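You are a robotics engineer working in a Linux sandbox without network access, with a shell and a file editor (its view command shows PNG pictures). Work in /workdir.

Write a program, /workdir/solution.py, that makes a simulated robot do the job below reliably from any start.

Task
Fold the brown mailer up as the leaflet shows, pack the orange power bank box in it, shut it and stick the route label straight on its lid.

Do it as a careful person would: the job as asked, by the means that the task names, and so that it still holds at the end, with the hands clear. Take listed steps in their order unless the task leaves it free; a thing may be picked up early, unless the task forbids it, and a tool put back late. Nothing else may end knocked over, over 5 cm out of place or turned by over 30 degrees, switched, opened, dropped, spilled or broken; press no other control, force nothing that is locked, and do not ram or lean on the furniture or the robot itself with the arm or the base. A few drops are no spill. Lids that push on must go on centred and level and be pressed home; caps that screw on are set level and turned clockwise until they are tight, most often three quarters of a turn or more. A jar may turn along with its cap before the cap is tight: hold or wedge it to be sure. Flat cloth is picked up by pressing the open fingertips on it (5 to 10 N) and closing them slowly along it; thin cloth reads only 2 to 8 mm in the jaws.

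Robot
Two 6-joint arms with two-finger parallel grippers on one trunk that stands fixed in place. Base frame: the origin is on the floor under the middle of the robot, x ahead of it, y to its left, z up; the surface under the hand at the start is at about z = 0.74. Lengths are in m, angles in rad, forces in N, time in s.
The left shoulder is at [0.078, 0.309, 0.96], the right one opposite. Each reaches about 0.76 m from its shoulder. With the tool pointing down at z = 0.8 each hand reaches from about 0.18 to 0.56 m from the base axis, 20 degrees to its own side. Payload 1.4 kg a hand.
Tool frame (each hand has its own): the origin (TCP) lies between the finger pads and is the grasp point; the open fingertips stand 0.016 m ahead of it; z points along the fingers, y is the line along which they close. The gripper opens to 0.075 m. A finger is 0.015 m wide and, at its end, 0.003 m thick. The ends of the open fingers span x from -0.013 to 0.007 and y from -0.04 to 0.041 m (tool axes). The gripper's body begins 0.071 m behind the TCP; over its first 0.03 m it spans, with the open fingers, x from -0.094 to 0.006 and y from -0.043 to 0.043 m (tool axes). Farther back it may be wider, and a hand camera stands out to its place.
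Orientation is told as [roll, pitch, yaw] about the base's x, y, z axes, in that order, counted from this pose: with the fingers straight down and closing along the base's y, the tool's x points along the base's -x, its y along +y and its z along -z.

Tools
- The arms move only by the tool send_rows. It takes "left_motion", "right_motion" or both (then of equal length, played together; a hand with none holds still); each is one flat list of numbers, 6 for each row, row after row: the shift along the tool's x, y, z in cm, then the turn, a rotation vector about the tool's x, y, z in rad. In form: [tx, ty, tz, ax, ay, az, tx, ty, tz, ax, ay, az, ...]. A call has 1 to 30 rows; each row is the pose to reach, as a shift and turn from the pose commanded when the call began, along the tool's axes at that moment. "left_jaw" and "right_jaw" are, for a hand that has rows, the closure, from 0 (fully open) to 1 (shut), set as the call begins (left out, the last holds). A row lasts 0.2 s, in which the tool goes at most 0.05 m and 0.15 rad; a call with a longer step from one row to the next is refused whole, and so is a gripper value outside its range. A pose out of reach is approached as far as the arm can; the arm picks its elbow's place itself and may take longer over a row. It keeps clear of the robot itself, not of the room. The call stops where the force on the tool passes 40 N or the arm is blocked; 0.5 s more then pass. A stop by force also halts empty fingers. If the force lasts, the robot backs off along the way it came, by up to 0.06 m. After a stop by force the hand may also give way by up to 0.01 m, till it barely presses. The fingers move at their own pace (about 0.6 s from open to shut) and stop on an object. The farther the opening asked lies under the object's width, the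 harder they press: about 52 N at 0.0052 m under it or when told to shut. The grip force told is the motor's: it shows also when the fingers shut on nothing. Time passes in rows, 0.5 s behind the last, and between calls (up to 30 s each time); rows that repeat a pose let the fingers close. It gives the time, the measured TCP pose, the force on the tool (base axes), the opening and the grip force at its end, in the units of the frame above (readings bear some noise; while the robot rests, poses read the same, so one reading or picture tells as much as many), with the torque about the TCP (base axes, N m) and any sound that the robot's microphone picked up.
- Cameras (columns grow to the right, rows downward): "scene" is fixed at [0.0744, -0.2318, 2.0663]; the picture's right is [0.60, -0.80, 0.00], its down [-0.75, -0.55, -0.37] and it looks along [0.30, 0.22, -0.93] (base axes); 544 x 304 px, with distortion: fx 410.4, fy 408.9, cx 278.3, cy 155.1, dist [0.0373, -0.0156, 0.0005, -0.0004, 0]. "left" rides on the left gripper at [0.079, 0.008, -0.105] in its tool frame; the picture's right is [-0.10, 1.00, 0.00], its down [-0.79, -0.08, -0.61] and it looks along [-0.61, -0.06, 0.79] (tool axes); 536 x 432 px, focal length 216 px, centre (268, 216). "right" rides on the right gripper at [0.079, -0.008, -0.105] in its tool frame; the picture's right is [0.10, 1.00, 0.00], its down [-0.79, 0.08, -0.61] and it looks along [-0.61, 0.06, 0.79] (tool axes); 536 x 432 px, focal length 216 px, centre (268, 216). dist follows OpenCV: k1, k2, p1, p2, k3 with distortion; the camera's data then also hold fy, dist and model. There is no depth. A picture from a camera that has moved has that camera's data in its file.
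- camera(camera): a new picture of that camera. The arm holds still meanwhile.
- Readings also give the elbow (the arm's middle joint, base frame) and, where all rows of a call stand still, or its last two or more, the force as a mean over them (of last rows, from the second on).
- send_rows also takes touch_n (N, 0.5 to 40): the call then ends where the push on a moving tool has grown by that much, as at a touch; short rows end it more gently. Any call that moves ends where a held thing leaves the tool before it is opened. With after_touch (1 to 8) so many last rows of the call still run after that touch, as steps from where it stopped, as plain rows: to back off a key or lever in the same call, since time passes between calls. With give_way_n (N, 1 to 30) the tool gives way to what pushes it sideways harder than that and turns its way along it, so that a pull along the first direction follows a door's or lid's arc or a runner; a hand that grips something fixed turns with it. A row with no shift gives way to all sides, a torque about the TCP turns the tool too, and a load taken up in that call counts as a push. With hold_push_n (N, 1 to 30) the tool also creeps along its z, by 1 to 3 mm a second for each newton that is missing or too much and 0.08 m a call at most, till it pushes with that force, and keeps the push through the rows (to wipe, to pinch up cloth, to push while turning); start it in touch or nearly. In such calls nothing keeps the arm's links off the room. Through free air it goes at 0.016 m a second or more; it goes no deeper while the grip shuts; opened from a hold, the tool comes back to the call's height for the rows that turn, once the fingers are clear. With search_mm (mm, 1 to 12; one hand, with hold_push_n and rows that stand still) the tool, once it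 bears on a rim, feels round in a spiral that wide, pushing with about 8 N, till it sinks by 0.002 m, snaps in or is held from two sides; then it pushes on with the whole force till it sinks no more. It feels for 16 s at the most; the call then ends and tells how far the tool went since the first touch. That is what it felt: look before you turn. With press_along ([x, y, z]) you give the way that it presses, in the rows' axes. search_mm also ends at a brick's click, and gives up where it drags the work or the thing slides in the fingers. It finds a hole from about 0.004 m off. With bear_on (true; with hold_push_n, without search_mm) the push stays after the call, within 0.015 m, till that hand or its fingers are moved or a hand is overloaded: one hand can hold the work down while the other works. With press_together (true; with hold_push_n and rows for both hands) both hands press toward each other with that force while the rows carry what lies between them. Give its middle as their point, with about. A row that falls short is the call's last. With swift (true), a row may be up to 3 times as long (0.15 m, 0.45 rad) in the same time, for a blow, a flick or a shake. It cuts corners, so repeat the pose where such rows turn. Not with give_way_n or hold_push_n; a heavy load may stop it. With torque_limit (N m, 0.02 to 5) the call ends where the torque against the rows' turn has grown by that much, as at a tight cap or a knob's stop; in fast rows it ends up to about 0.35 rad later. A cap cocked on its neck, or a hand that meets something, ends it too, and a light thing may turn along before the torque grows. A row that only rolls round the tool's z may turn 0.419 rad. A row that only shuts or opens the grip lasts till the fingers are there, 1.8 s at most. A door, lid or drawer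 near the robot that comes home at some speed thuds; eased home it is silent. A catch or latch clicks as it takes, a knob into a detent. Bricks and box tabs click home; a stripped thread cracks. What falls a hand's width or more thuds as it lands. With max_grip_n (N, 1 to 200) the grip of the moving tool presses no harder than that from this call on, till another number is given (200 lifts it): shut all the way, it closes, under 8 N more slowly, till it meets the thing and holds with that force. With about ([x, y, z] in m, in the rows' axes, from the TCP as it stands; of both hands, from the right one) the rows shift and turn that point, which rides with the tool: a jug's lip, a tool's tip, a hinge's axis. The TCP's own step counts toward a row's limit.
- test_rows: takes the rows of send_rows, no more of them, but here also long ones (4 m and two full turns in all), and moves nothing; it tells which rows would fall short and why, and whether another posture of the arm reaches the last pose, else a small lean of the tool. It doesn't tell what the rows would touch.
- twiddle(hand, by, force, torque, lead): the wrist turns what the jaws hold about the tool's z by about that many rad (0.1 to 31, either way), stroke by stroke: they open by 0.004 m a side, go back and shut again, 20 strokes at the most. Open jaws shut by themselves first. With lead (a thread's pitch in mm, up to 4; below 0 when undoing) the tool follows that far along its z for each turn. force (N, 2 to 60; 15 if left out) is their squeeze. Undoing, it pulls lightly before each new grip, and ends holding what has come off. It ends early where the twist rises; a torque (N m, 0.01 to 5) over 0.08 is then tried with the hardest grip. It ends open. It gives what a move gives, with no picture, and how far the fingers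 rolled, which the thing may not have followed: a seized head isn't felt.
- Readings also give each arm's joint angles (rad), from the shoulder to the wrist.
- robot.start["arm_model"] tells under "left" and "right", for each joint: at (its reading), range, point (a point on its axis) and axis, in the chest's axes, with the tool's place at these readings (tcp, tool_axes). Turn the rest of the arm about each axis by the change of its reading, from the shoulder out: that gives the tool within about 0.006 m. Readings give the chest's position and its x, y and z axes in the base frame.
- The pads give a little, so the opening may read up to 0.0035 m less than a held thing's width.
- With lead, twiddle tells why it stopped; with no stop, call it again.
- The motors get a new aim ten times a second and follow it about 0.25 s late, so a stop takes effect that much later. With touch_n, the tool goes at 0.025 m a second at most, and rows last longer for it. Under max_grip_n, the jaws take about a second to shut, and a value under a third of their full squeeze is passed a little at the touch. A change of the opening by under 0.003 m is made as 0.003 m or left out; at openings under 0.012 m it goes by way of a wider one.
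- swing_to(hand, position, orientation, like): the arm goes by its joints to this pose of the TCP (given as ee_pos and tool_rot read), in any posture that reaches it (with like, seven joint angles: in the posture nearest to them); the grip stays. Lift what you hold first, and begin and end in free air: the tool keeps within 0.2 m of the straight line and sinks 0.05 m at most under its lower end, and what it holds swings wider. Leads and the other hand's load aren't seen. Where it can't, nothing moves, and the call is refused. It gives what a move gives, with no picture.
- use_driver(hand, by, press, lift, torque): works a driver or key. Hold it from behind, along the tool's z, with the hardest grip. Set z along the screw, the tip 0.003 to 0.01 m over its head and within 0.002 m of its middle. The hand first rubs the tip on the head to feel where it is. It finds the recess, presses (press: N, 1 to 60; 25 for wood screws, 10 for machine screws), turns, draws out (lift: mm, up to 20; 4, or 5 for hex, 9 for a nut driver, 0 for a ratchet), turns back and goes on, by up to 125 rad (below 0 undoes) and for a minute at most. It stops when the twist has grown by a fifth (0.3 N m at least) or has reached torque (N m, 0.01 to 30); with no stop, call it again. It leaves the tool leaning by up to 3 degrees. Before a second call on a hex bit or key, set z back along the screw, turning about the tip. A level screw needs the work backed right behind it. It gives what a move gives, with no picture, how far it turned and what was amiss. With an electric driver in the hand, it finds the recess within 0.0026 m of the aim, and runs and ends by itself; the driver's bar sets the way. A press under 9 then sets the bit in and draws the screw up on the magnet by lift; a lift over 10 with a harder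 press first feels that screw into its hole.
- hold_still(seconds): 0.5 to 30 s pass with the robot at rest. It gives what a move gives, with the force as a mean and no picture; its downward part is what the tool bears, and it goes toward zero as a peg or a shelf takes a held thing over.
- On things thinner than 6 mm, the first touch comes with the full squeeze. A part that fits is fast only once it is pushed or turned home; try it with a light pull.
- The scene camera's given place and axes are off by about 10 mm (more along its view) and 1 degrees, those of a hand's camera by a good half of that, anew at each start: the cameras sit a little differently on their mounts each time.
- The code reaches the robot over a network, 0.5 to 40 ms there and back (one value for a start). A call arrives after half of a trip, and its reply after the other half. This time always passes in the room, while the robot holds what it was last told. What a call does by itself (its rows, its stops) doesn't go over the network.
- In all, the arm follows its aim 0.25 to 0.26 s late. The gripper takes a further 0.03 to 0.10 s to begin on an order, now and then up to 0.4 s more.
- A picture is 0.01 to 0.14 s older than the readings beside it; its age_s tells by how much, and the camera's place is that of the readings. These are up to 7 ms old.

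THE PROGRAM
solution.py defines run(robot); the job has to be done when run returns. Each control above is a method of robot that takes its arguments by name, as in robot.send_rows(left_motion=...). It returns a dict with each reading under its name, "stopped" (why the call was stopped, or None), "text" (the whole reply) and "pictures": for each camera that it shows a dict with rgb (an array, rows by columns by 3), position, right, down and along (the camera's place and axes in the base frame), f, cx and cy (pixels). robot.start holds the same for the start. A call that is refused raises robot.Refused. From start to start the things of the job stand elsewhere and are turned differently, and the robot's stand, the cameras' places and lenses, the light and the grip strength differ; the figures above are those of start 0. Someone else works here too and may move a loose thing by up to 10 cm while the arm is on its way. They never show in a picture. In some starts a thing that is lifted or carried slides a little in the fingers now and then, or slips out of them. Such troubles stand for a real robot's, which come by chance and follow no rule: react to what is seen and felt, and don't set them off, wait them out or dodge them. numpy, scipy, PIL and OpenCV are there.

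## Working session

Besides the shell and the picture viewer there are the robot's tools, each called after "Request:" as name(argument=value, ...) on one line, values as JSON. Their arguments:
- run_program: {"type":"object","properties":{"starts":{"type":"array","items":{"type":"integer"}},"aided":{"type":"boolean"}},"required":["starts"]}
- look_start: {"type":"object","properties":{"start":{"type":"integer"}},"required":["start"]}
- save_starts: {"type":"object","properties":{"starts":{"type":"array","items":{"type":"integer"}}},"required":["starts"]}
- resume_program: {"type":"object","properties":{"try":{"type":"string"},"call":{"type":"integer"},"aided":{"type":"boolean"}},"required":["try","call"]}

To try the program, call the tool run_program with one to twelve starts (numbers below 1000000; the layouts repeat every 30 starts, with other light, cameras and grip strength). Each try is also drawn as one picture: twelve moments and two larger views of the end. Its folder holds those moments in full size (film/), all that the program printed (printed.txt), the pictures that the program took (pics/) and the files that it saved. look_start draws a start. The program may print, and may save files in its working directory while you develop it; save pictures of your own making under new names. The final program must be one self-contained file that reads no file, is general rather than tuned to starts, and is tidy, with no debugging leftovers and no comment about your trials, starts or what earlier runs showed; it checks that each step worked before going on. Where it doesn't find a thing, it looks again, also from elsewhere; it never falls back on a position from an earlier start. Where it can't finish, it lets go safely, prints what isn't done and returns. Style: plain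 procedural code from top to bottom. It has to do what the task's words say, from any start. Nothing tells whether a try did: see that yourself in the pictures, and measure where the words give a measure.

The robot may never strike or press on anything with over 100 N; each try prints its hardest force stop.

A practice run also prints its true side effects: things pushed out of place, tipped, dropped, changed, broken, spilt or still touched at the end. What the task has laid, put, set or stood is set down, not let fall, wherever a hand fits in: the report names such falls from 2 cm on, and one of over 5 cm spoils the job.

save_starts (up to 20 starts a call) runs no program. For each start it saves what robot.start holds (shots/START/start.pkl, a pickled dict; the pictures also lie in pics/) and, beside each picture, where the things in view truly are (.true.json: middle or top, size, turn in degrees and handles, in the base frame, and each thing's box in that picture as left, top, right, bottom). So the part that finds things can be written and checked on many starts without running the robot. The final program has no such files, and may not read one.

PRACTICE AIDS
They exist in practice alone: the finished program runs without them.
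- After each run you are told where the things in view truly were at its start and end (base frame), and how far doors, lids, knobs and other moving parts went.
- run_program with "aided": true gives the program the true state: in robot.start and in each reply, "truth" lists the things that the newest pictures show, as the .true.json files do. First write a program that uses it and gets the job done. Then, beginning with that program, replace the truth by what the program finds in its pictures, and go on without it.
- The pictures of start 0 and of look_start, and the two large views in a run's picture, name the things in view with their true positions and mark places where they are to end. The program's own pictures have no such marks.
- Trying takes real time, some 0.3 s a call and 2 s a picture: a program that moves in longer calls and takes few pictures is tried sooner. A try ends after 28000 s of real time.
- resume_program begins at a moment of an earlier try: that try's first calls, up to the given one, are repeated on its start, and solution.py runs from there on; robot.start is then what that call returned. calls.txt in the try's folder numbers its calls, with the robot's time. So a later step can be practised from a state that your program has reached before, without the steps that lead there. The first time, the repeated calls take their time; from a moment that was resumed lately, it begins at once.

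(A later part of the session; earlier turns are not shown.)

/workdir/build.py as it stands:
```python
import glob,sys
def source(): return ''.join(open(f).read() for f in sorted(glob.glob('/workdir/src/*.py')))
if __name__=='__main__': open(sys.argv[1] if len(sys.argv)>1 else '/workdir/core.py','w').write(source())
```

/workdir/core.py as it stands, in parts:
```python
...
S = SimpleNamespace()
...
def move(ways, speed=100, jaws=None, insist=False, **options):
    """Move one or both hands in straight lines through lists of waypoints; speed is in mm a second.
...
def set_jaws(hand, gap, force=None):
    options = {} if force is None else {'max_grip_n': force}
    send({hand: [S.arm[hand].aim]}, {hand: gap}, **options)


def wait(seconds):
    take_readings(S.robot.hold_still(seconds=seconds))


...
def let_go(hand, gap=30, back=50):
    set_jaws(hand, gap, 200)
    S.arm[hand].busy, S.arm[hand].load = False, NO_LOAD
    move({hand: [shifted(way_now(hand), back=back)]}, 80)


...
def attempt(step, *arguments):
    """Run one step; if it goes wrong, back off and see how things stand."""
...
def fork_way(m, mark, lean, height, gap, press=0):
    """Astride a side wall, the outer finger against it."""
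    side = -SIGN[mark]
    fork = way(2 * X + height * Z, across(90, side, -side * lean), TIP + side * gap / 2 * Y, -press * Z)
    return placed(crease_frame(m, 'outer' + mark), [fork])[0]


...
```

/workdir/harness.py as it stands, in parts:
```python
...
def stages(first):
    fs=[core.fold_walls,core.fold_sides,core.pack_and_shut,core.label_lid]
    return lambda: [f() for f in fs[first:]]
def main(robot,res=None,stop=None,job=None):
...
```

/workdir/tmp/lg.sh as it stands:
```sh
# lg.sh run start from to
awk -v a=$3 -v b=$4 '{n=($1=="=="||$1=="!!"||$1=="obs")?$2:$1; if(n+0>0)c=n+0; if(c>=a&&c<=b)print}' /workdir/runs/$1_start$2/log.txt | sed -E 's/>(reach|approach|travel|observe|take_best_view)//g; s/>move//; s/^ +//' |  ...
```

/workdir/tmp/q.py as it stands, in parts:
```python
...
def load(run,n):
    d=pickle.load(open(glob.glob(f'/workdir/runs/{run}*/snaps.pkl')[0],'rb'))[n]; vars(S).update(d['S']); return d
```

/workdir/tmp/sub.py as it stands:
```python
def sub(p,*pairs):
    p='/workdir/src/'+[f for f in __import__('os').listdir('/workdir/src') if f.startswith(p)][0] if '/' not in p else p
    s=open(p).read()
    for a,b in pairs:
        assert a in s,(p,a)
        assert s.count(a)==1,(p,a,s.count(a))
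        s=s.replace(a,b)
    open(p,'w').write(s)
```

```bash
cd /workdir && PYTHONPATH=tmp python - <<'E'
from sub import sub
sub('j_',("""    for gap in (8.9, 8.4, 9.2):
        if S.clicks == clicks:
            move({hand: [fork_way(S.mailer, mark, lean, 19, 10)] * 3}, 30, {hand: gap}, insist=True, max_grip_n=22)
            wait(1)
            move({hand: [fork_way(S.mailer, mark, lean, 12, 10, 10)]}, 20)
            move({hand: [fork_way(S.mailer, mark, lean, 10, 10, 17)]}, 20)
            wait(2)
            move({hand: [fork_way(S.mailer, mark, lean, 11, 10, 3)]}, 20)
            set_jaws(hand, 14)
            move({hand: [fork_way(S.mailer, mark, lean, 19, 12)]}, 30)
    let_go(hand, 26, 65)
    S.locked[mark] = S.clicks > clicks
""","""    move({hand: [fork_way(S.mailer, mark, lean, 19, 13)] * 3}, 30, {hand: 14}, insist=True, max_grip_n=22)
    wait(0.5)
    seat_tab(hand, mark, lean, clicks)
    let_go(hand, 26, 65)
    S.locked[mark] = S.clicks > clicks
"""),("""def roll_side(mark):""",'''def seat_tab(hand, mark, lean, clicks):
    """Squeeze the doubled wall lightly and slide down it, which drags the tab into its slot, till that clicks."""
    gap = 8.4
    for _ in range(4):
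        move({hand: [fork_way(S.mailer, mark, lean, 20, 10)] * 2}, 30, {hand: gap}, max_grip_n=22)
        wait(0.7)
        gap += np.clip((S.arm[hand].squeeze - 12) / 20, -0.5, 0.4)
        for height, press in ((13, 10), (12, 16)):
            if S.clicks == clicks and S.arm[hand].squeeze < 30:
                move({hand: [fork_way(S.mailer, mark, lean, height, 10, press)]}, 20)
                wait(1)
        move({hand: [fork_way(S.mailer, mark, lean, 13, 10, 3)]}, 20)
        if S.clicks > clicks:
            return
        set_jaws(hand, 14)
        move({hand: [fork_way(S.mailer, mark, lean, 20, 12)]}, 30)


def roll_side(mark):'''))
E
python build.py; cat > solution.py <<'E'
import sys; sys.path.insert(0,'/workdir')
import harness, core
def run(robot):
    harness.main(robot,res=('076_start1',314),job=lambda: (core.attempt(core.roll_side,'-'),harness.stages(1)()),stop=lambda n,a: core.S.failures>3)
E
python - <<'E'
import pickle
print(pickle.load(open('/workdir/runs/076_start1/snaps.pkl','rb'))[314]['S']['failures'])
E
```

```text
0
```

Request:
resume_program(try="076_start1", call=314, aided=true)

```text
start 1: the program ran to its end; ended at 1012 s after 297 calls; force stops 0; side effects: post label is still touched; picture: runs/086_start1/film.png
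truly, at the start (base frame, m): brown mailer middle [0.452, 0.021, 0.741], turned 172.0 degrees; orange power bank box middle [0.334, 0.255, 0.755], turned 118.0 degrees; brown mailer inside top [0.452, 0.017, 0.743], turned 172.0 degrees; route label middle [0.536, -0.284, 0.815], turned -67.0 degrees; brown mailer tuck flap middle [0.421, -0.213, 0.741], turned to -0.0 degrees (shut 90.0, open 0.0); brown mailer right lid wing middle [0.333, -0.125, 0.741], turned to 0.0 degrees (shut 90.0, open 0.0); label feeder middle [0.579, -0.266, 0.777], turned -67.0 degrees; brown mailer lid middle [0.431, -0.138, 0.741], turned to -0.0 degrees (shut 90.0, open 0.0)
truly, at the end (base frame, m): route label middle [0.423, 0.166, 0.82], turned -89.0 degrees; brown mailer lid middle [0.43, 0.193, 0.798], turned to 91.4 degrees (shut 90.0, open 0.0); brown mailer right wall top middle [0.431, 0.108, 0.801], turned to 81.9 degrees (shut 90.0, open 0.0); brown mailer front wall middle [0.378, 0.193, 0.771], turned to 89.2 degrees (shut 90.0, open 0.0); brown mailer tuck flap middle [0.381, 0.193, 0.77], turned to 88.2 degrees (shut 90.0, open 0.0); brown mailer right lid wing middle [0.432, 0.116, 0.777], turned to 90.0 degrees (shut 90.0, open 0.0); brown mailer right front ear middle [0.401, 0.108, 0.77], turned to 89.4 degrees (shut 90.0, open 0.0); brown mailer right inner wall middle [0.43, 0.112, 0.773], turned to 97.3 degrees (shut 90.0, open 0.0); brown mailer right outer wall middle [0.431, 0.105, 0.771], turned to 89.6 degrees (shut 90.0, open 0.0); brown mailer back wall middle [0.481, 0.194, 0.771], turned to 91.2 degrees (shut 90.0, open 0.0); brown mailer left wall top middle [0.429, 0.278, 0.801], turned to 81.5 degrees (shut 90.0, open 0.0); brown mailer left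 lid wing middle [0.43, 0.269, 0.777], turned to 94.0 degrees (shut 90.0, open 0.0); brown mailer left inner wall middle [0.429, 0.274, 0.773], turned to 97.7 degrees (shut 90.0, open 0.0); brown mailer left front ear middle [0.399, 0.278, 0.77], turned to 89.4 degrees (shut 90.0, open 0.0); brown mailer left outer wall middle [0.429, 0.282, 0.771], turned to 89.6 degrees (shut 90.0, open 0.0); mailer leaflet middle [0.802, 0.165, 0.873], turned -75.0 degrees
truly, parts that move: brown mailer tuck flap turns from 90 (shut) to 0 (open) degrees: -0 at the start, -1.3 to 109.7 on the way, 88.2 at the end; brown mailer right lid wing turns from 90 (shut) to 0 (open) degrees: 0 at the start, -15.1 to 152.2 on the way, 90 at the end; brown mailer lid turns from 90 (shut) to 0 (open) degrees: -0 at the start, -18 to 91.4 on the way, 91.4 at the end; brown mailer right front ear turns from 90 (shut) to 0 (open) degrees: -1.1 at the start, -1.1 to 161.6 on the way, 89.4 at the end; brown mailer front wall turns from 90 (shut) to 0 (open) degrees: 90.8 at the start, 60.8 to 90.8 on the way, 89.2 at the end; brown mailer left lid wing turns from 90 (shut) to 0 (open) degrees: 0.8 at the start, 0.7 to 158.6 on the way, 94 at the end; brown mailer left back ear turns from 90 (shut) to 0 (open) degrees: 87.5 at the start, 87.5 to 90.6 on the way, 89.4 at the end; brown mailer right outer wall turns from 90 (shut) to 0 (open) degrees: 0.3 at the start, 0.2 to 90.5 on the way, 89.6 at the end
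592 stick_label went wrong: the arm fell short of a pose
598 stick_label went wrong: the arm fell short of a pose
599 While backing off: the left hand cannot reach [460. 198. 924.]
601 While backing off: the arm fell short of a pose
605 stick_label went wrong: the arm fell short of a pose
606 While backing off: the left hand cannot reach [460. 198. 924.]
608 While backing off: the arm fell short of a pose
611 Not done: the label is not on the lid
```

```bash
cd /workdir; grep '^==\|^!!' runs/086_start1/log.txt | cut -c1-200
```

```text
== 314 roll_side - at (406,24,-83) t=551 cpu=1
== 357 let_go right 30 55 at (406,14,-84) t=604 cpu=2
== 359 carry_by_side (410,200,-92) at (406,14,-84) t=607 cpu=6
== 373 fold_ear front ear+ at (405,198,-92) t=629 cpu=7
== 389 fold_ear back ear+ at (405,199,-93) t=656 cpu=9
== 405 roll_side + at (405,199,-93) t=683 cpu=11
== 439 let_go left 30 65 at (402,202,-92) t=727 cpu=17
== 441 pack_bank at (402,202,-92) t=734 cpu=21
== 462 fold_wing + at (399,205,-90) t=774 cpu=22
== 489 fold_wing + at (420,197,-90) t=819 cpu=25
== 517 fold_wing - at (431,193,-91) t=870 cpu=28
== 546 shut_lid at (426,191,-91) t=930 cpu=31
== 567 stick_label at (428,192,-89) t=962 cpu=33
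!! 592 stick_label went wrong: the arm fell short of a pose
== 597 stick_label at (429,189,-90) t=1002 cpu=35
!! 598 stick_label went wrong: the arm fell short of a pose
!! 599 While backing off: the left hand cannot reach [460. 198. 924.]
!! 601 While backing off: the arm fell short of a pose
== 604 stick_label at (429,190,-89) t=1007 cpu=36
!! 605 stick_label went wrong: the arm fell short of a pose
!! 606 While backing off: the left hand cannot reach [460. 198. 924.]
!! 608 While backing off: the arm fell short of a pose
!! 611 Not done: the label is not on the lid
```

```bash
cd /workdir; bash tmp/lg.sh 086 1 330 440 170
```

```text
330 roll_side:1991>drive l(-77,-3,17)e(-2,-0,-3)g32/1 in-=67
331 roll_side:1992>wait fe-=89
332 roll_side:1993 l(-82,-3,19)e(-2,-2,-2)g14/8 to-=72 in-=102
333 roll_side:1994>wait in-=104
334 roll_side:1995>seat_tab l(-86,-2,18)e(-2,-0,-3)g9/21 in-=109
335 roll_side:1995>seat_tab>wait 
336 roll_side:1995>seat_tab l(-82,-2,18)e(-1,-4,3)g9/22 L3:10 
337 roll_side:1995>seat_tab>wait 
338 roll_side:1995>seat_tab l(-82,-3,17)e(-2,-4,3)g9/22 L3:15 to-=74 in-=107
339 roll_side:1995>seat_tab>wait to-=76 in-=104
340 roll_side:1995>seat_tab l(-85,-3,16)e(-3,-0,1)g9/22 
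341 roll_side:1995>seat_tab>set_jaws l(-85,-3,16)e(-3,-0,1)g14/0 in-=102
342 roll_side:1995>seat_tab l(-84,-2,19)e(-1,-0,-3)g14/0 
343 roll_side:1995>seat_tab l(-84,-1,19)e(-0,-1,-2)g9/52 to-=78 stopped in row 2 (left hand): the held thing left the tool; the commanded pose is now the measured one
344 roll_side:1995>seat_tab r(48,-52,36)e(-1,-8,-1)g3/27 
345 roll_side:1995>seat_tab l(-85,-1,20)e(-0,-0,-2)g9/52 
346 roll_side:1995>seat_tab>wait 
347 roll_side:1995>seat_tab l(-84,-1,19)e(-1,-1,5)g9/52 
348 roll_side:1995>seat_tab>set_jaws l(-85,-7,9)e(-6,-0,-5)g14/1 ba=88 to-=80 in-=100 heard: click
349 roll_side:1995>seat_tab l(-82,-0,21)e(1,-2,-0)g14/0 
350 roll_side:1995>seat_tab l(-85,1,22)e(2,-0,0)g9/2 
351 roll_side:1995>seat_tab>wait 
352 roll_side:1995>seat_tab l(-83,1,16)e(2,-2,2)g10/2 
353 roll_side:1996>let_go>set_jaws l(-89,-6,7)e(-6,3,-8)g26/0 in-=98
354 roll_side:1996>let_go l(-82,-36,68)e(2,-3,0)g26/0 
obs 357 slr err(-1,-1,0) 
== 357 let_go right 30 55 at (406,14,-84) t=604 cpu=2
358 fold_sides:2481>let_go>set_jaws r(57,-62,22)e(-10,-18,-15)g30/0 
359 fold_sides:2481>let_go r(65,-48,85)e(1,2,0)g30/0 
== 359 carry_by_side (410,200,-92) at (406,14,-84) t=607 cpu=6
360 fold_sides:2479>carry_by_side>hold>seize_side>make_room>park r(489,-256,236)e(2,-0,2)g30/0 
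361 fold_sides:2479>carry_by_side>hold>seize_side>make_room>park r(488,-257,237)e(2,1,3)g30/0 
362 fold_sides:2479>carry_by_side>hold>seize_side>make_room>park>command_anew 
363 fold_sides:2479>carry_by_side>hold>seize_side l(-85,1,81)e(2,-0,1)g36/0 
364 fold_sides:2479>carry_by_side>hold>seize_side>command_anew 
obs 366 sl err(-0,-0,-0) 
367 fold_sides:2479>carry_by_side>hold>seize_side l(-88,-4,22)e(-4,3,-2)g36/0 
368 fold_sides:2479>carry_by_side>hold>seize_side>grasp>set_jaws l(-84,-2,23)e(-2,-1,-1)g9/34 
369 fold_sides:2479>carry_by_side>hold>seize_side>grasp>wait 
370 fold_sides:2479>carry_by_side>hold l(-83,-2,23)e(-1,-2,-1)g9/34 
371 fold_sides:2479>carry_by_side>carry l(-86,-0,23)e(-6,-1,-1)g9/35 box(-184,21,-9)
obs 373 sl err(-1,1,-0) 
== 373 fold_ear front ear+ at (405,198,-92) t=629 cpu=7
plan 25 rise_out=52 rise=55 lean=-3 roll_out=-30 roll=-40
374 fold_sides:2479>fold_ear r(162,-70,61)e(-2,-2,1)g0/40 
obs 377 slr err(-1,-0,0) 
378 fold_sides:2479>fold_ear r(108,-35,18)e(-6,-1,-3)g0/41 fe+=46 box(-2,2,-0)
379 fold_sides:2479>fold_ear>drive r(99,-28,19)e(-6,-4,-2)g0/40 fe+=72
380 fold_sides:2479>fold_ear>drive r(78,-19,28)e(3,4,6)g0/40 fe+=113
381 fold_sides:2479>fold_ear>drive r(68,-27,20)e(-1,1,-1)g0/40 fe+=136
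382 fold_sides:2479>fold_ear>drive r(61,-37,18)e(-3,-1,-2)g0/40 fe+=162
383 fold_sides:2479>fold_ear>drive r(62,-36,18)e(-2,-2,-3)g0/41 
384 fold_sides:2479>fold_ear>wait fe+=160
385 fold_sides:2479>fold_ear r(139,-23,40)e(-2,1,-2)g0/40 fe+=95
386 fold_sides:2479>fold_ear r(112,-19,80)e(1,-2,1)g0/40 
obs 389 slr err(-0,-1,0) fe+95/89
== 389 fold_ear back ear+ at (405,199,-93) t=656 cpu=9
plan 25 rise_out=49 rise=55 lean=40 roll_out=-31 roll=-93
390 fold_sides:2479>fold_ear r(145,96,57)e(-2,1,-2)g0/40 
obs 393 slr err(0,0,0) fe+95/89?
394 fold_sides:2479>fold_ear r(108,22,16)e(-4,-2,-4)g0/40 be+=62
395 fold_sides:2479>fold_ear>drive r(94,18,17)e(-2,0,-3)g0/40 be+=86
396 fold_sides:2479>fold_ear>drive r(80,18,21)e(-1,1,0)g0/40 be+=108
397 fold_sides:2479>fold_ear>drive r(63,27,34)e(4,5,13)g0/40 be+=138
398 fold_sides:2479>fold_ear>drive r(60,36,24)e(4,-2,4)g0/40 fe+=100 be+=154
399 fold_sides:2479>fold_ear>drive r(60,35,21)e(3,-2,0)g0/39 fe+=102 be+=152
400 fold_sides:2479>fold_ear>wait 
401 fold_sides:2479>fold_ear r(138,20,39)e(-0,1,-1)g0/40 fe+=95 be+=89
402 fold_sides:2479>fold_ear r(43,12,110)e(-1,0,2)g0/41 
obs 405 slr err(0,-1,0) fr90/87 fe+95/89
== 405 roll_side + at (405,199,-93) t=683 cpu=11
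plan 19 rise=40 lean_out=-0 lean=36
406 fold_sides:2479>roll_side r(234,-0,34)e(-1,-2,-3)g0/40 
407 fold_sides:2479>roll_side r(227,-1,4)e(-1,-1,-1)g0/40 
408 fold_sides:2479>roll_side>settle r(226,3,5)e(3,-0,-1)g0/40 
409 fold_sides:2479>roll_side>settle r(226,2,6)e(2,0,1)g0/40 
410 fold_sides:2479>roll_side l(-87,-2,24)e(-1,5,-1)g9/34 box(-6,1,-0) tilt7
411 fold_sides:2479>roll_side r(194,3,5)e(3,-1,1)g0/40 box(3,-1,-1) tilt8
412 fold_sides:2479>roll_side l(-86,-1,22)e(-4,1,-2)g9/34 ou+=9 to+=5 in+=4 box(3,-4,-0)
obs 415 slr err(-0,0,1) fe+95/89? to+5/0
416 fold_sides:2479>roll_side r(122,-2,88)e(-4,-1,-4)g0/40 ou+=66 to+=6 to-=82
417 fold_sides:2479>roll_side r(103,1,62)e(-1,-0,-1)g40/0 ou+=90 to+=4
418 fold_sides:2479>roll_side r(69,7,49)e(8,5,4)g40/1 be+=93 to+=99 in+=15 box(-4,1,1)
419 fold_sides:2479>roll_side r(73,4,32)e(5,6,3)g32/1 in+=45
420 fold_sides:2479>roll_side>drive r(72,3,26)e(4,7,7)g32/1 in+=50
421 fold_sides:2479>roll_side>drive r(74,0,18)e(2,5,-1)g32/1 in+=57
422 fold_sides:2479>roll_side>wait fe+=92 be+=90 in+=60
423 fold_sides:2479>roll_side r(83,-3,15)e(-1,4,-5)g14/5 fe+=89 to+=71 in+=104
424 fold_sides:2479>roll_side>wait 
425 fold_sides:2479>roll_side>seat_tab r(87,-3,14)e(-2,2,-7)g9/30 to+=74 in+=106
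426 fold_sides:2479>roll_side>seat_tab>wait 
427 fold_sides:2479>roll_side>seat_tab r(85,-2,14)e(-1,4,-0)g9/30 
428 fold_sides:2479>roll_side>seat_tab>set_jaws r(87,-5,8)e(-3,2,-6)g14/1 to+=80 in+=100 heard: click
429 fold_sides:2479>roll_side>seat_tab r(87,-3,18)e(-2,1,-4)g14/0 
430 fold_sides:2479>roll_side>seat_tab r(85,-2,19)e(-0,3,-3)g9/52  stopped in row 2 (right hand): the held thing left the tool; the commanded pose is now the measured one
431 fold_sides:2479>roll_side>seat_tab l(-86,-1,22)e(-4,4,-2)g9/35 
432 fold_sides:2479>roll_side>seat_tab r(86,-1,20)e(-0,1,-2)g9/52 
433 fold_sides:2479>roll_side>seat_tab>wait 
434 fold_sides:2479>roll_side>seat_tab r(85,-1,20)e(0,3,6)g9/53 
435 fold_sides:2479>roll_side>let_go>set_jaws r(92,-5,7)e(-4,-4,-7)g26/0 
436 fold_sides:2479>roll_side>let_go r(88,-38,68)e(1,-0,1)g26/0 to+=82 in+=97
obs 439 slr err(-0,-0,-0) fe+89/84
== 439 let_go left 30 65 at (402,202,-92) t=727 cpu=17
440 pack_and_shut:2485>let_go>set_jaws l(-85,-12,11)e(-21,5,-13)g30/0 box(0,-4,1)
```

```bash
cd /workdir && bash tmp/lg.sh 086 1 441 603 200
```

```text
441 pack_and_shut:2485>let_go l(-83,-20,78)e(4,1,1)g30/0 box(-1,-3,1)
== 441 pack_bank at (402,202,-92) t=734 cpu=21
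plan 8 side=1 turned=180 lean=8
442 pack_and_shut:2485>pack_bank>park r(704,-196,236)e(0,-0,2)g26/0 
443 pack_and_shut:2485>pack_bank>park>command_anew 
444 pack_and_shut:2485>pack_bank>take_bank l(-351,68,73)e(1,-0,-3)g74/0 
445 pack_and_shut:2485>pack_bank>take_bank>command_anew 
447 pack_and_shut:2485>pack_bank>take_bank l(-346,68,10)e(-3,-1,-1)g74/0 
448 pack_and_shut:2485>pack_bank>take_bank>grasp>set_jaws l(-346,68,6)e(-2,-1,-5)g50/10 
449 pack_and_shut:2485>pack_bank>take_bank>grasp>wait 
450 pack_and_shut:2485>pack_bank l(-350,73,51)e(2,2,-5)g50/10 bank(468,556,799,117,1)
451 pack_and_shut:2485>pack_bank l(-102,42,243)e(37,104,151)g50/10 L5:82 bank(438,314,971,-14,19)
452 pack_and_shut:2485>pack_bank l(4,2,89)e(-4,-2,-3)g50/10 bank(398,199,833,-92,1)
obs 454 sl err(0,3,-1) fe+89/84 fe-89/84? be-90/83? to-82/77
455 pack_and_shut:2485>pack_bank l(0,-2,88)e(-5,0,-4)g50/9 bank(394,201,831,-91,1)
456 pack_and_shut:2485>pack_bank>set_bank_down l(0,-2,18)e(-5,0,-2)g50/9 bank(393,202,762,-91,1)
457 pack_and_shut:2485>pack_bank>set_bank_down l(1,-1,13)e(-4,-1,2)g50/10 bank(395,201,758,-91,1)
458 pack_and_shut:2485>pack_bank>set_bank_down>set_jaws l(1,0,12)e(-3,-1,1)g62/0 wi+=-2
459 pack_and_shut:2485>pack_bank>set_bank_down l(3,5,97)e(2,-3,-2)g63/0 
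obs 462 sl err(-1,3,-0) fe+89/83 fe-89/83? be-90/82? to-82/76
== 462 fold_wing + at (399,205,-90) t=774 cpu=22
plan 25 along=-0 side=1 lean=13 slant=30 lid=-16 tuck=90
463 pack_and_shut:2485>fold_wing l(3,85,216)e(1,-1,-4)g59/0 
obs 465 sl err(-0,2,0) fe+89/82? fe-89/83? be-90/82? to-82/75
466 pack_and_shut:2485>fold_wing l(0,86,179)e(-5,-0,0)g59/0 
467 pack_and_shut:2485>fold_wing l(-1,82,182)e(1,0,0)g26/0 ba=90 li=-14
468 pack_and_shut:2485>fold_wing>grasp>set_jaws l(-1,67,182)e(-1,1,0)g2/27 li=-11 tu=20 box(0,12,0) bank(402,201,758,-91,0)
469 pack_and_shut:2485>fold_wing>grasp>wait 
470 pack_and_shut:2485>fold_wing l(0,38,164)e(-1,-0,0)g2/27 li=-8 tu=83
plan 11 bearing_out=-7 rise_out=30 roll_out=22 bearing=0 rise=9 roll=110
471 pack_and_shut:2485>fold_wing r(159,74,104)e(-1,2,-1)g0/40 
obs 474 slr err(2,-1,-0) fe+89/78? to+82/88 in+97/105 fe-89/82? be-90/82 to-82/74
475 pack_and_shut:2485>fold_wing r(114,24,95)e(-4,-11,-21)g0/40 wi+=24
476 pack_and_shut:2485>fold_wing>drive r(111,18,97)e(2,-13,-20)g0/40 wi+=27 box(-9,-2,3) bank(400,209,758,-88,0)
477 pack_and_shut:2485>fold_wing>drive r(107,17,98)e(6,-12,-19)g0/40 L3:12 li=-4 tu=80 box(-12,1,3) bank(399,221,759,-85,1)
478 pack_and_shut:2485>fold_wing>drive r(99,19,105)e(7,-6,-11)g0/40 li=-1 tu=78 wi+=11 box(-10,3,2) tilt2 bank(401,230,760,-82,2)
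479 pack_and_shut:2485>fold_wing>drive r(85,33,119)e(8,-1,4)g0/40 wi+=-15 tilt2
480 pack_and_shut:2485>fold_wing>drive r(84,31,119)e(7,-1,4)g0/40 tilt2
481 pack_and_shut:2485>fold_wing>wait wi+=-13 tilt2
482 pack_and_shut:2485>fold_wing r(163,-3,115)e(0,0,-2)g0/40 wi+=-2 tilt2
483 pack_and_shut:2485>fold_wing l(-3,45,183)e(7,-3,2)g2/27 li=-7 tu=40 box(38,8,-8) bank(413,194,759,-91,1)
484 pack_and_shut:2485>fold_wing>set_jaws l(-5,40,181)e(2,-1,1)g24/0 
485 pack_and_shut:2485>fold_wing l(-2,17,215)e(2,-2,-1)g24/0 
486 pack_and_shut:2485>fold_wing l(63,-6,234)e(0,-0,-0)g24/0 
obs 489 slr err(1,-1,-0) fe+89/78? be+89/83? to+82/87 in+97/104 fe-89/81 be-90/82? to-82/73
== 489 fold_wing + at (420,197,-90) t=819 cpu=25
plan 26 along=0 side=1 lean=2 slant=5 lid=-16 tuck=88
490 pack_and_shut:2485>fold_wing>park r(699,-223,236)e(-2,-1,2)g0/40 
491 pack_and_shut:2485>fold_wing l(1,25,213)e(1,1,0)g60/0 
obs 493 sl err(-2,-1,-0) fe+89/77? be+89/83? to+82/87 in+97/104 fe-89/84? be-90/84? to-82/72
494 pack_and_shut:2485>fold_wing l(-4,46,180)e(-3,2,-1)g60/0 
495 pack_and_shut:2485>fold_wing l(-2,46,180)e(-1,1,-2)g26/0 
496 pack_and_shut:2485>fold_wing>grasp>set_jaws l(-2,45,180)e(-1,1,-2)g2/27 tu=43
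497 pack_and_shut:2485>fold_wing>grasp>wait 
498 pack_and_shut:2485>fold_wing l(-2,56,164)e(-1,-1,-1)g2/27 li=-17 tu=87
plan 22 bearing_out=-4 rise_out=27 roll_out=61 bearing=2 rise=6 roll=6
499 pack_and_shut:2485>fold_wing r(158,90,103)e(-2,1,-1)g0/40 
obs 502 slr err(1,-0,1) fe+89/75? be+89/80? to+82/86 in+97/104 fe-89/84? be-90/82 to-82/69
503 pack_and_shut:2485>fold_wing r(105,45,114)e(7,-5,-5)g0/40 wi+=46
504 pack_and_shut:2485>fold_wing>drive r(91,39,114)e(7,-5,-7)g0/40 wi+=66
505 pack_and_shut:2485>fold_wing>drive r(74,35,117)e(3,-3,-4)g0/40 wi+=99
506 pack_and_shut:2485>fold_wing>drive r(57,36,121)e(-0,1,2)g0/40 wi+=128
507 pack_and_shut:2485>fold_wing>drive r(47,46,118)e(-1,-0,2)g0/40 wi+=149
508 pack_and_shut:2485>fold_wing>drive r(45,47,118)e(0,1,2)g0/40 wi+=152
509 pack_and_shut:2485>fold_wing>wait 
510 pack_and_shut:2485>fold_wing r(131,32,117)e(-0,-0,-3)g0/40 wi+=90
511 pack_and_shut:2485>fold_wing l(-5,61,179)e(2,-2,-1)g2/27 li=-13 tu=43 box(4,11,-1) bank(424,191,758,-91,0)
512 pack_and_shut:2485>fold_wing>set_jaws l(-6,59,179)e(-0,0,-1)g24/0 
513 pack_and_shut:2485>fold_wing l(-2,46,218)e(6,-3,4)g24/0 
514 pack_and_shut:2485>fold_wing l(68,-1,234)e(-1,-2,-0)g24/0 
obs 517 slr err(2,-1,0) fe+89/74? be+89/81? to+82/89 in+97/106 wi+90/95 fe-89/82? be-89/81? to-82/69
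== 517 fold_wing - at (431,193,-91) t=870 cpu=28
plan 26 along=1 side=-1 lean=39 slant=5 lid=-15 tuck=108
518 pack_and_shut:2485>fold_wing>park l(-299,-190,227)e(47,-3,-7)g24/0 L0:25 
519 pack_and_shut:2485>fold_wing>park l(-304,-237,235)e(0,3,1)g24/0 
520 pack_and_shut:2485>fold_wing r(11,36,222)e(2,3,3)g60/0 
obs 522 sr err(2,-1,0) fe+89/75? be+89/81? to+82/87 in+97/104 wi+90/94 fe-89/82? be-89/82 to-82/67
523 pack_and_shut:2485>fold_wing r(-1,57,180)e(-2,1,-0)g60/0 
524 pack_and_shut:2485>fold_wing r(-2,57,182)e(0,2,1)g25/0 
525 pack_and_shut:2485>fold_wing>grasp>set_jaws r(-1,56,178)e(-1,1,-2)g2/28 li=-10 tu=45
526 pack_and_shut:2485>fold_wing>grasp>wait 
527 pack_and_shut:2485>fold_wing r(-3,50,157)e(-2,3,2)g2/27 li=-13 tu=105
plan 25 bearing_out=8 rise_out=46 roll_out=-84 bearing=25 rise=15 roll=-16
528 pack_and_shut:2485>fold_wing l(-159,89,101)e(-0,-1,-3)g0/37 
obs 531 slr err(1,-1,-1) fe+89/75 be+89/81? to+82/88 in+97/105 wi+90/95 fe-89/83? be-89/82? to-82/66 in-98/102
532 pack_and_shut:2485>fold_wing l(-103,36,112)e(1,5,-6)g0/36 wi-=60
533 pack_and_shut:2485>fold_wing>drive l(-86,26,116)e(-2,1,-4)g0/36 wi-=85
534 pack_and_shut:2485>fold_wing>drive l(-69,27,120)e(-1,-1,1)g0/36 wi-=107
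535 pack_and_shut:2485>fold_wing>drive l(-56,34,118)e(1,1,-0)g0/36 wi-=127
536 pack_and_shut:2485>fold_wing>drive l(-46,44,113)e(1,2,-3)g0/36 wi-=157
537 pack_and_shut:2485>fold_wing>drive l(-45,44,114)e(1,0,-2)g0/36 
538 pack_and_shut:2485>fold_wing>wait 
539 pack_and_shut:2485>fold_wing l(-132,28,120)e(2,2,1)g0/36 wi-=94
540 pack_and_shut:2485>fold_wing r(0,17,168)e(1,-1,-1)g2/28 ba=91 li=5 tu=64 box(1,-5,0) bank(419,189,758,-91,0)
541 pack_and_shut:2485>fold_wing>set_jaws r(-1,15,162)e(-1,-2,-8)g24/0 li=3
542 pack_and_shut:2485>fold_wing r(10,-27,185)e(0,1,0)g24/0 
543 pack_and_shut:2485>fold_wing l(-111,18,199)e(-0,-0,4)g0/36 
obs 546 slr err(1,-1,0) fe+89/76? be+89/82? to+82/87 in+97/105 fe-89/82? be-89/83? to-82/64 in-98/102
== 546 shut_lid at (426,191,-91) t=930 cpu=31
plan 14 bearing=173 rise=57 roll=15 bearing=-35 rise=42 roll=-110
547 pack_and_shut:2485>shut_lid l(-33,67,109)e(2,-1,1)g0/36 
548 pack_and_shut:2485>shut_lid r(-15,20,194)e(-1,0,1)g0/36 
obs 551 slr err(1,-2,0) fe+89/83? be+90/81 in+97/104 fe-89/82? be-89/83? to-82/64 in-98/103 wi-94/88
552 pack_and_shut:2485>shut_lid l(-33,61,106)e(-3,-1,-2)g0/36 r(-12,17,178)e(2,-2,2)g0/36 
553 pack_and_shut:2485>shut_lid>drive l(-34,37,104)e(1,-1,-1)g0/36 r(-13,-20,148)e(5,-2,-1)g0/36 li=24 tu=78
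554 pack_and_shut:2485>shut_lid>drive l(-32,24,100)e(1,-1,2)g0/37 r(-12,-42,120)e(4,-2,6)g0/36 li=40 tu=88
555 pack_and_shut:2485>shut_lid>drive l(-33,15,93)e(-1,-0,1)g0/36 r(-10,-48,95)e(-1,-4,-4)g0/36 li=52 tu=100
556 pack_and_shut:2485>shut_lid>drive l(-33,15,90)e(0,-0,1)g0/37 r(-16,-47,91)e(-2,3,3)g0/36 tu=104
557 pack_and_shut:2485>shut_lid>drive l(-33,13,88)e(-1,0,-1)g0/36 r(-19,-44,88)e(-3,6,5)g0/36 li=56 tu=109
558 pack_and_shut:2485>shut_lid>drive l(-34,9,83)e(-2,1,-2)g0/36 r(-17,-49,68)e(-5,3,-5)g0/37 li=65
559 pack_and_shut:2485>shut_lid>drive l(-34,6,77)e(-1,1,-3)g0/37 r(-14,-51,62)e(-2,0,-2)g0/36 li=72 tu=107
560 pack_and_shut:2485>shut_lid l(-34,3,71)e(1,1,-1)g0/36 r(-19,-85,82)e(-4,3,-4)g0/37 li=78 tu=100 box(-0,3,2)
561 pack_and_shut:2485>shut_lid l(-35,2,58)e(3,2,-3)g0/36 li=91 tu=88
562 pack_and_shut:2485>shut_lid>wait 
563 pack_and_shut:2485>shut_lid l(-34,3,107)e(3,1,1)g0/36 
564 pack_and_shut:2485>shut_lid r(41,3,129)e(-1,2,-1)g0/37 
obs 567 slr err(1,-2,-0) li91/83 tu88/93 fe+89/81? be+90/83? in+97/104 fe-89/83 be-89/84? to-82/65 in-98/103 wi-94/88
== 567 stick_label at (428,192,-89) t=962 cpu=33
plan 22 _=30 bearing=-3 side=1 bearing=146 rise=68 roll=-21
568 label_lid:2489>stick_label r(487,78,118)e(-2,-1,-2)g24/0 
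570 label_lid:2489>stick_label r(496,52,79)e(1,2,-0)g24/0 
571 label_lid:2489>stick_label>settle r(498,51,79)e(1,0,0)g24/0 
572 label_lid:2489>stick_label>settle r(498,51,78)e(0,0,-1)g24/0 
573 label_lid:2489>stick_label r(491,76,80)e(1,-2,1)g24/0 
574 label_lid:2489>stick_label>settle r(489,73,77)e(-2,-1,-2)g24/0 
575 label_lid:2489>stick_label>settle r(489,72,76)e(-2,0,-3)g24/0 
576 label_lid:2489>stick_label>grasp>set_jaws r(488,75,84)e(0,0,5)g0/50 label(539,-283,823,-67,7)
577 label_lid:2489>stick_label>grasp>wait 
578 label_lid:2489>stick_label r(488,76,143)e(2,1,3)g0/51 label(537,-284,870,-66,32)
579 label_lid:2489>stick_label>make_room>park l(-309,-223,235)e(2,-2,1)g0/36 label(536,-284,867,-66,34)
580 label_lid:2489>stick_label r(22,-22,127)e(-2,0,0)g0/51 label(431,173,851,-88,34)
obs 582 sr err(2,-1,-0) li91/83 fe+89/83 be+90/84? in+97/103 fe-89/82 be-89/83? to-82/65 in-98/103 wi-94/88
583 label_lid:2489>stick_label>settle r(19,-21,128)e(-1,2,2)g0/51 
584 label_lid:2489>stick_label>see_label l(14,25,195)e(-2,-0,-1)g0/36 
obs 588 slr err(2,0,-1) li91/81 fe+89/83 be+90/84? in+97/103 fe-89/82? be-89/83? to-82/65 in-98/103 wi-94/88
589 label_lid:2489>stick_label r(27,-21,108)e(-1,-2,0)g0/51 label(432,168,833,-89,34)
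590 label_lid:2489>stick_label>settle r(29,-21,100)e(-2,-4,-9)g0/50 label(431,165,823,-90,35)
591 label_lid:2489>stick_label>settle r(27,-19,109)e(1,-1,0)g0/50 label(433,168,832,-90,33)
592 label_lid:2489>stick_label l(8,22,130)e(-5,4,8)g0/36 L5:24  left hand out of reach, approached as far as the arm can: row 15 (row 15: the arm would meet the other arm; short by 0.0
!! 592 stick_label went wrong: the arm fell short of a pose
593 label_lid:2489>back_off l(9,19,131)e(-3,0,1)g0/37 
594 label_lid:2489>back_off r(26,-19,110)e(1,-1,1)g0/51 
obs 597 slr err(4,-1,-1) li91/78 fe+89/85 be+90/86? ou+90/93 in+97/103 fe-89/79 be-89/78? to-82/64 in-98/103 wi-94/88
== 597 stick_label at (429,189,-90) t=1002 cpu=35
plan 21 _=30 bearing=-3 side=1 bearing=143 rise=70 roll=-25
598 label_lid:2489>stick_label r(23,-14,110)e(-102,463,-10)g24/0 L2:137 label(428,168,824,-89,33) right hand out of reach, approached as far as the arm can: row 1 (row 1: the arm would meet the other 
!! 598 stick_label went wrong: the arm fell short of a pose
599 label_lid:2489>back_off l(9,18,131)e(-5,0,2)g0/36 
!! 599 While backing off: the left hand cannot reach [460. 198. 924.]
600 label_lid:2489>back_off r(26,-20,112)e(-2,0,0)g44/0 label(424,167,818,-89,28)
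601 label_lid:2489>back_off r(26,-17,108)e(40,3,-38)g44/0 L1:14  right hand out of reach, approached as far as the arm can: row 1 (row 1: the arm would meet the other arm; short by 0.02
!! 601 While backing off: the arm fell short of a pose
```

```bash
cd /workdir && cat tmp/pv.py tmp/ov.py tmp/mv.py tmp/ct.py; python tmp/mv.py 086_start1 471 478 r; python tmp/mv.py 086_start1 583 592 r
```

```text
"""pv.py run call... : pictures of a run"""
import sys,pickle,cv2,numpy as np
from PIL import Image,ImageDraw
P=pickle.load(open(f'/workdir/runs/{sys.argv[1]}/pics.pkl','rb'))['pics']; W=[]
for n in map(int,sys.argv[2:]):
    p=min(P,key=lambda p:abs(p['n']-n)); im=Image.fromarray(cv2.imdecode(p['picture']['rgb'],1))
    if p['camera']=='scene':
        T=p['T']; c=np.array(p['truth']['brown mailer']['centre'])*1e3; l=(c-T[:3,3])@T[:3,:3]; u=(l[:2]/l[2]*p['picture']['f']+[p['picture']['cx'],p['picture']['cy']]).astype(int)
        im=im.crop((u[0]-89,u[1]-72,u[0]+89,u[1]+72)).resize((536,432),Image.BICUBIC)
    else: im=im.rotate(180)
    ImageDraw.Draw(im).text((3,3),f"{p['n']} {p['camera']}",fill=(255,255,0)); W.append(im)
c=min(3,len(W)); O=Image.new('RGB',(536*c,432*((len(W)+c-1)//c)))
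for i,a in enumerate(W): O.paste(a,(i%c*536,i//c*432))
O.save('/workdir/tmp/a.png')
import sys; sys.path.insert(0,'/workdir')
from core import *
from PIL import Image,ImageDraw
def overlay(v,m,k=1.5,reach=4,tag=''):
    im=Image.fromarray(v.rgb.astype(np.uint8)); e=visible_edges(v,m); miss,tr=measure_edges(v,e,reach)
    if v.camera=='scene':
        c=project(v,m.box[None,:3,3])[0][0].astype(int); o=c-[67,50]; im=im.crop((*o,*(o+[134,100]))); k*=4
    else: o=np.array([0,0]); im=im.crop((0,0,536,400))
    im=im.resize((int(im.width*k),int(im.height*k)),Image.BICUBIC); d=ImageDraw.Draw(im); d.text((2,2),tag,fill=(255,255,0))
    for p,t in zip((e.pixels+.5-o)*k,tr): d.ellipse([p[0]-1,p[1]-1,p[0]+1,p[1]+1],fill=(0,255,0) if t==1 else (255,255,0) if t else (255,0,0))
    return im
def grid(W,c=2,f='/workdir/tmp/a.png'):
    w,h=W[0].size; O=Image.new('RGB',(w*c,h*((len(W)+c-1)//c)))
    for i,a in enumerate(W): O.paste(a,(i%c*w,i//c*h))
    O.save(f)
import pickle,sys,numpy as np
np.set_printoptions(precision=0,suppress=True,linewidth=200)
M=pickle.load(open(f'runs/{sys.argv[1]}/moves.pkl','rb'))
a,b=int(sys.argv[2]),int(sys.argv[3])
f=lambda v:' '.join('%5.0f'%x for x in v)
for m in M:
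    if a<=m['n']<=b and (len(sys.argv)<5 or m['hand'][0]==sys.argv[4]):
        print(m['n'],m['hand'][0],m['rows'],'lead',f(m['lead']*1e3),'| lag',f((m['aim']+m['lead']-m['read'])*1e3),'| q',' '.join('%5.2f'%x for x in m['read']),'|',np.linalg.norm(m['push']).round(0),m['where'][:22])
"""ct.py run call [tiltaxis]: nearest balls to panels"""
import sys,pickle; sys.path.insert(0,'/workdir')
from core import *
import harness
run,n=sys.argv[1],int(sys.argv[2])
sn=pickle.load(open(f'runs/{run}/snaps.pkl','rb')); vars(S).update(sn[max(k for k in sn if k<=n)]['S'])
P=pickle.load(open(f'runs/{run}/pics.pkl','rb'))['pics']; p=min(P,key=lambda p:abs(p['n']-n)); M=pickle.load(open(f'runs/{run}/moves.pkl','rb'))
print({k:v for k,v in p['truth']['brown mailer'].items()})
m=harness.true_mailer(p['truth']); t=p['truth']['brown mailer']
if len(sys.argv)>3: m=moved(m,pose((t['centre'][2]*1e3-741.5)*Z)@m.box@pose([0,0,0],turn(eval(sys.argv[3]),t['tilt'])))
for h in HANDS:
    mv=[x for x in M if x['hand']==h and x['n']<=n][-1]; q=mv['read']+misreading(h,mv['read']); c,r=arm_balls(h,q,0)
    T=forward(h,q)
    for name,b in zip(NAMES,blocks_of(m)):
        d=np.array([gap_to_blocks((c[i:i+1],r[i:i+1]),[b]) for i in range(len(r))])
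        if d.min()<6: print(h,name,[(np.round(apply(inverse(T),c[i])).tolist(),round(float(d[i]))) for i in np.argsort(d)[:3]])
471 r 21 lead     8    29   -22   -21   -20    15 | lag     0    19    -6   -31   -17    18 | q  0.38  1.05  1.09  0.56  0.53  0.38 | 0.0 pack_and_shut:2485>fol
475 r 12 lead     8   -38    15   -23   -20    15 | lag    22   -52    -5   -66   -49    33 | q  0.49  0.92  1.50  0.01  0.56  0.81 | 1.0 pack_and_shut:2485>fol
476 r 3 lead     8    28    15   -23    20    15 | lag    30    20    -6   -88   -14    45 | q  0.50  0.93  1.60 -0.25  0.56  1.12 | 1.0 pack_and_shut:2485>fol
477 r 3 lead     8    28    15   -24    19    15 | lag    38    10    -1  -118    -1    56 | q  0.52  1.00  1.62 -0.52  0.55  1.46 | 2.0 pack_and_shut:2485>fol
478 r 3 lead     8    28   -21   -24    19    15 | lag    28    13   -32   -80    17    44 | q  0.55  1.08  1.61 -0.79  0.56  1.81 | 2.0 pack_and_shut:2485>fol
583 r 1 lead    -2    35   -29    24    23    20 | lag    -5    31   -19    21    16    16 | q  1.21  1.04  1.04  0.40  2.44 -0.67 | 0.0 label_lid:2489>stick_l
589 r 3 lead    -8    30    15   -22    20    15 | lag    -7    40    -8    -8    20    15 | q  1.21  1.06  1.08  0.36  2.44 -0.65 | 0.0 label_lid:2489>stick_l
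590 r 1 lead    -8    39    -1     9    20    15 | lag    -7    33   -24    21    18    13 | q  1.21  1.08  1.08  0.36  2.44 -0.64 | 0.0 label_lid:2489>stick_l
591 r 2 lead    -8   -43   -24    20   -17   -12 | lag    -5   -40   -26    20   -19   -11 | q  1.20  1.07  1.06  0.38  2.44 -0.65 | 0.0 label_lid:2489>stick_l
```

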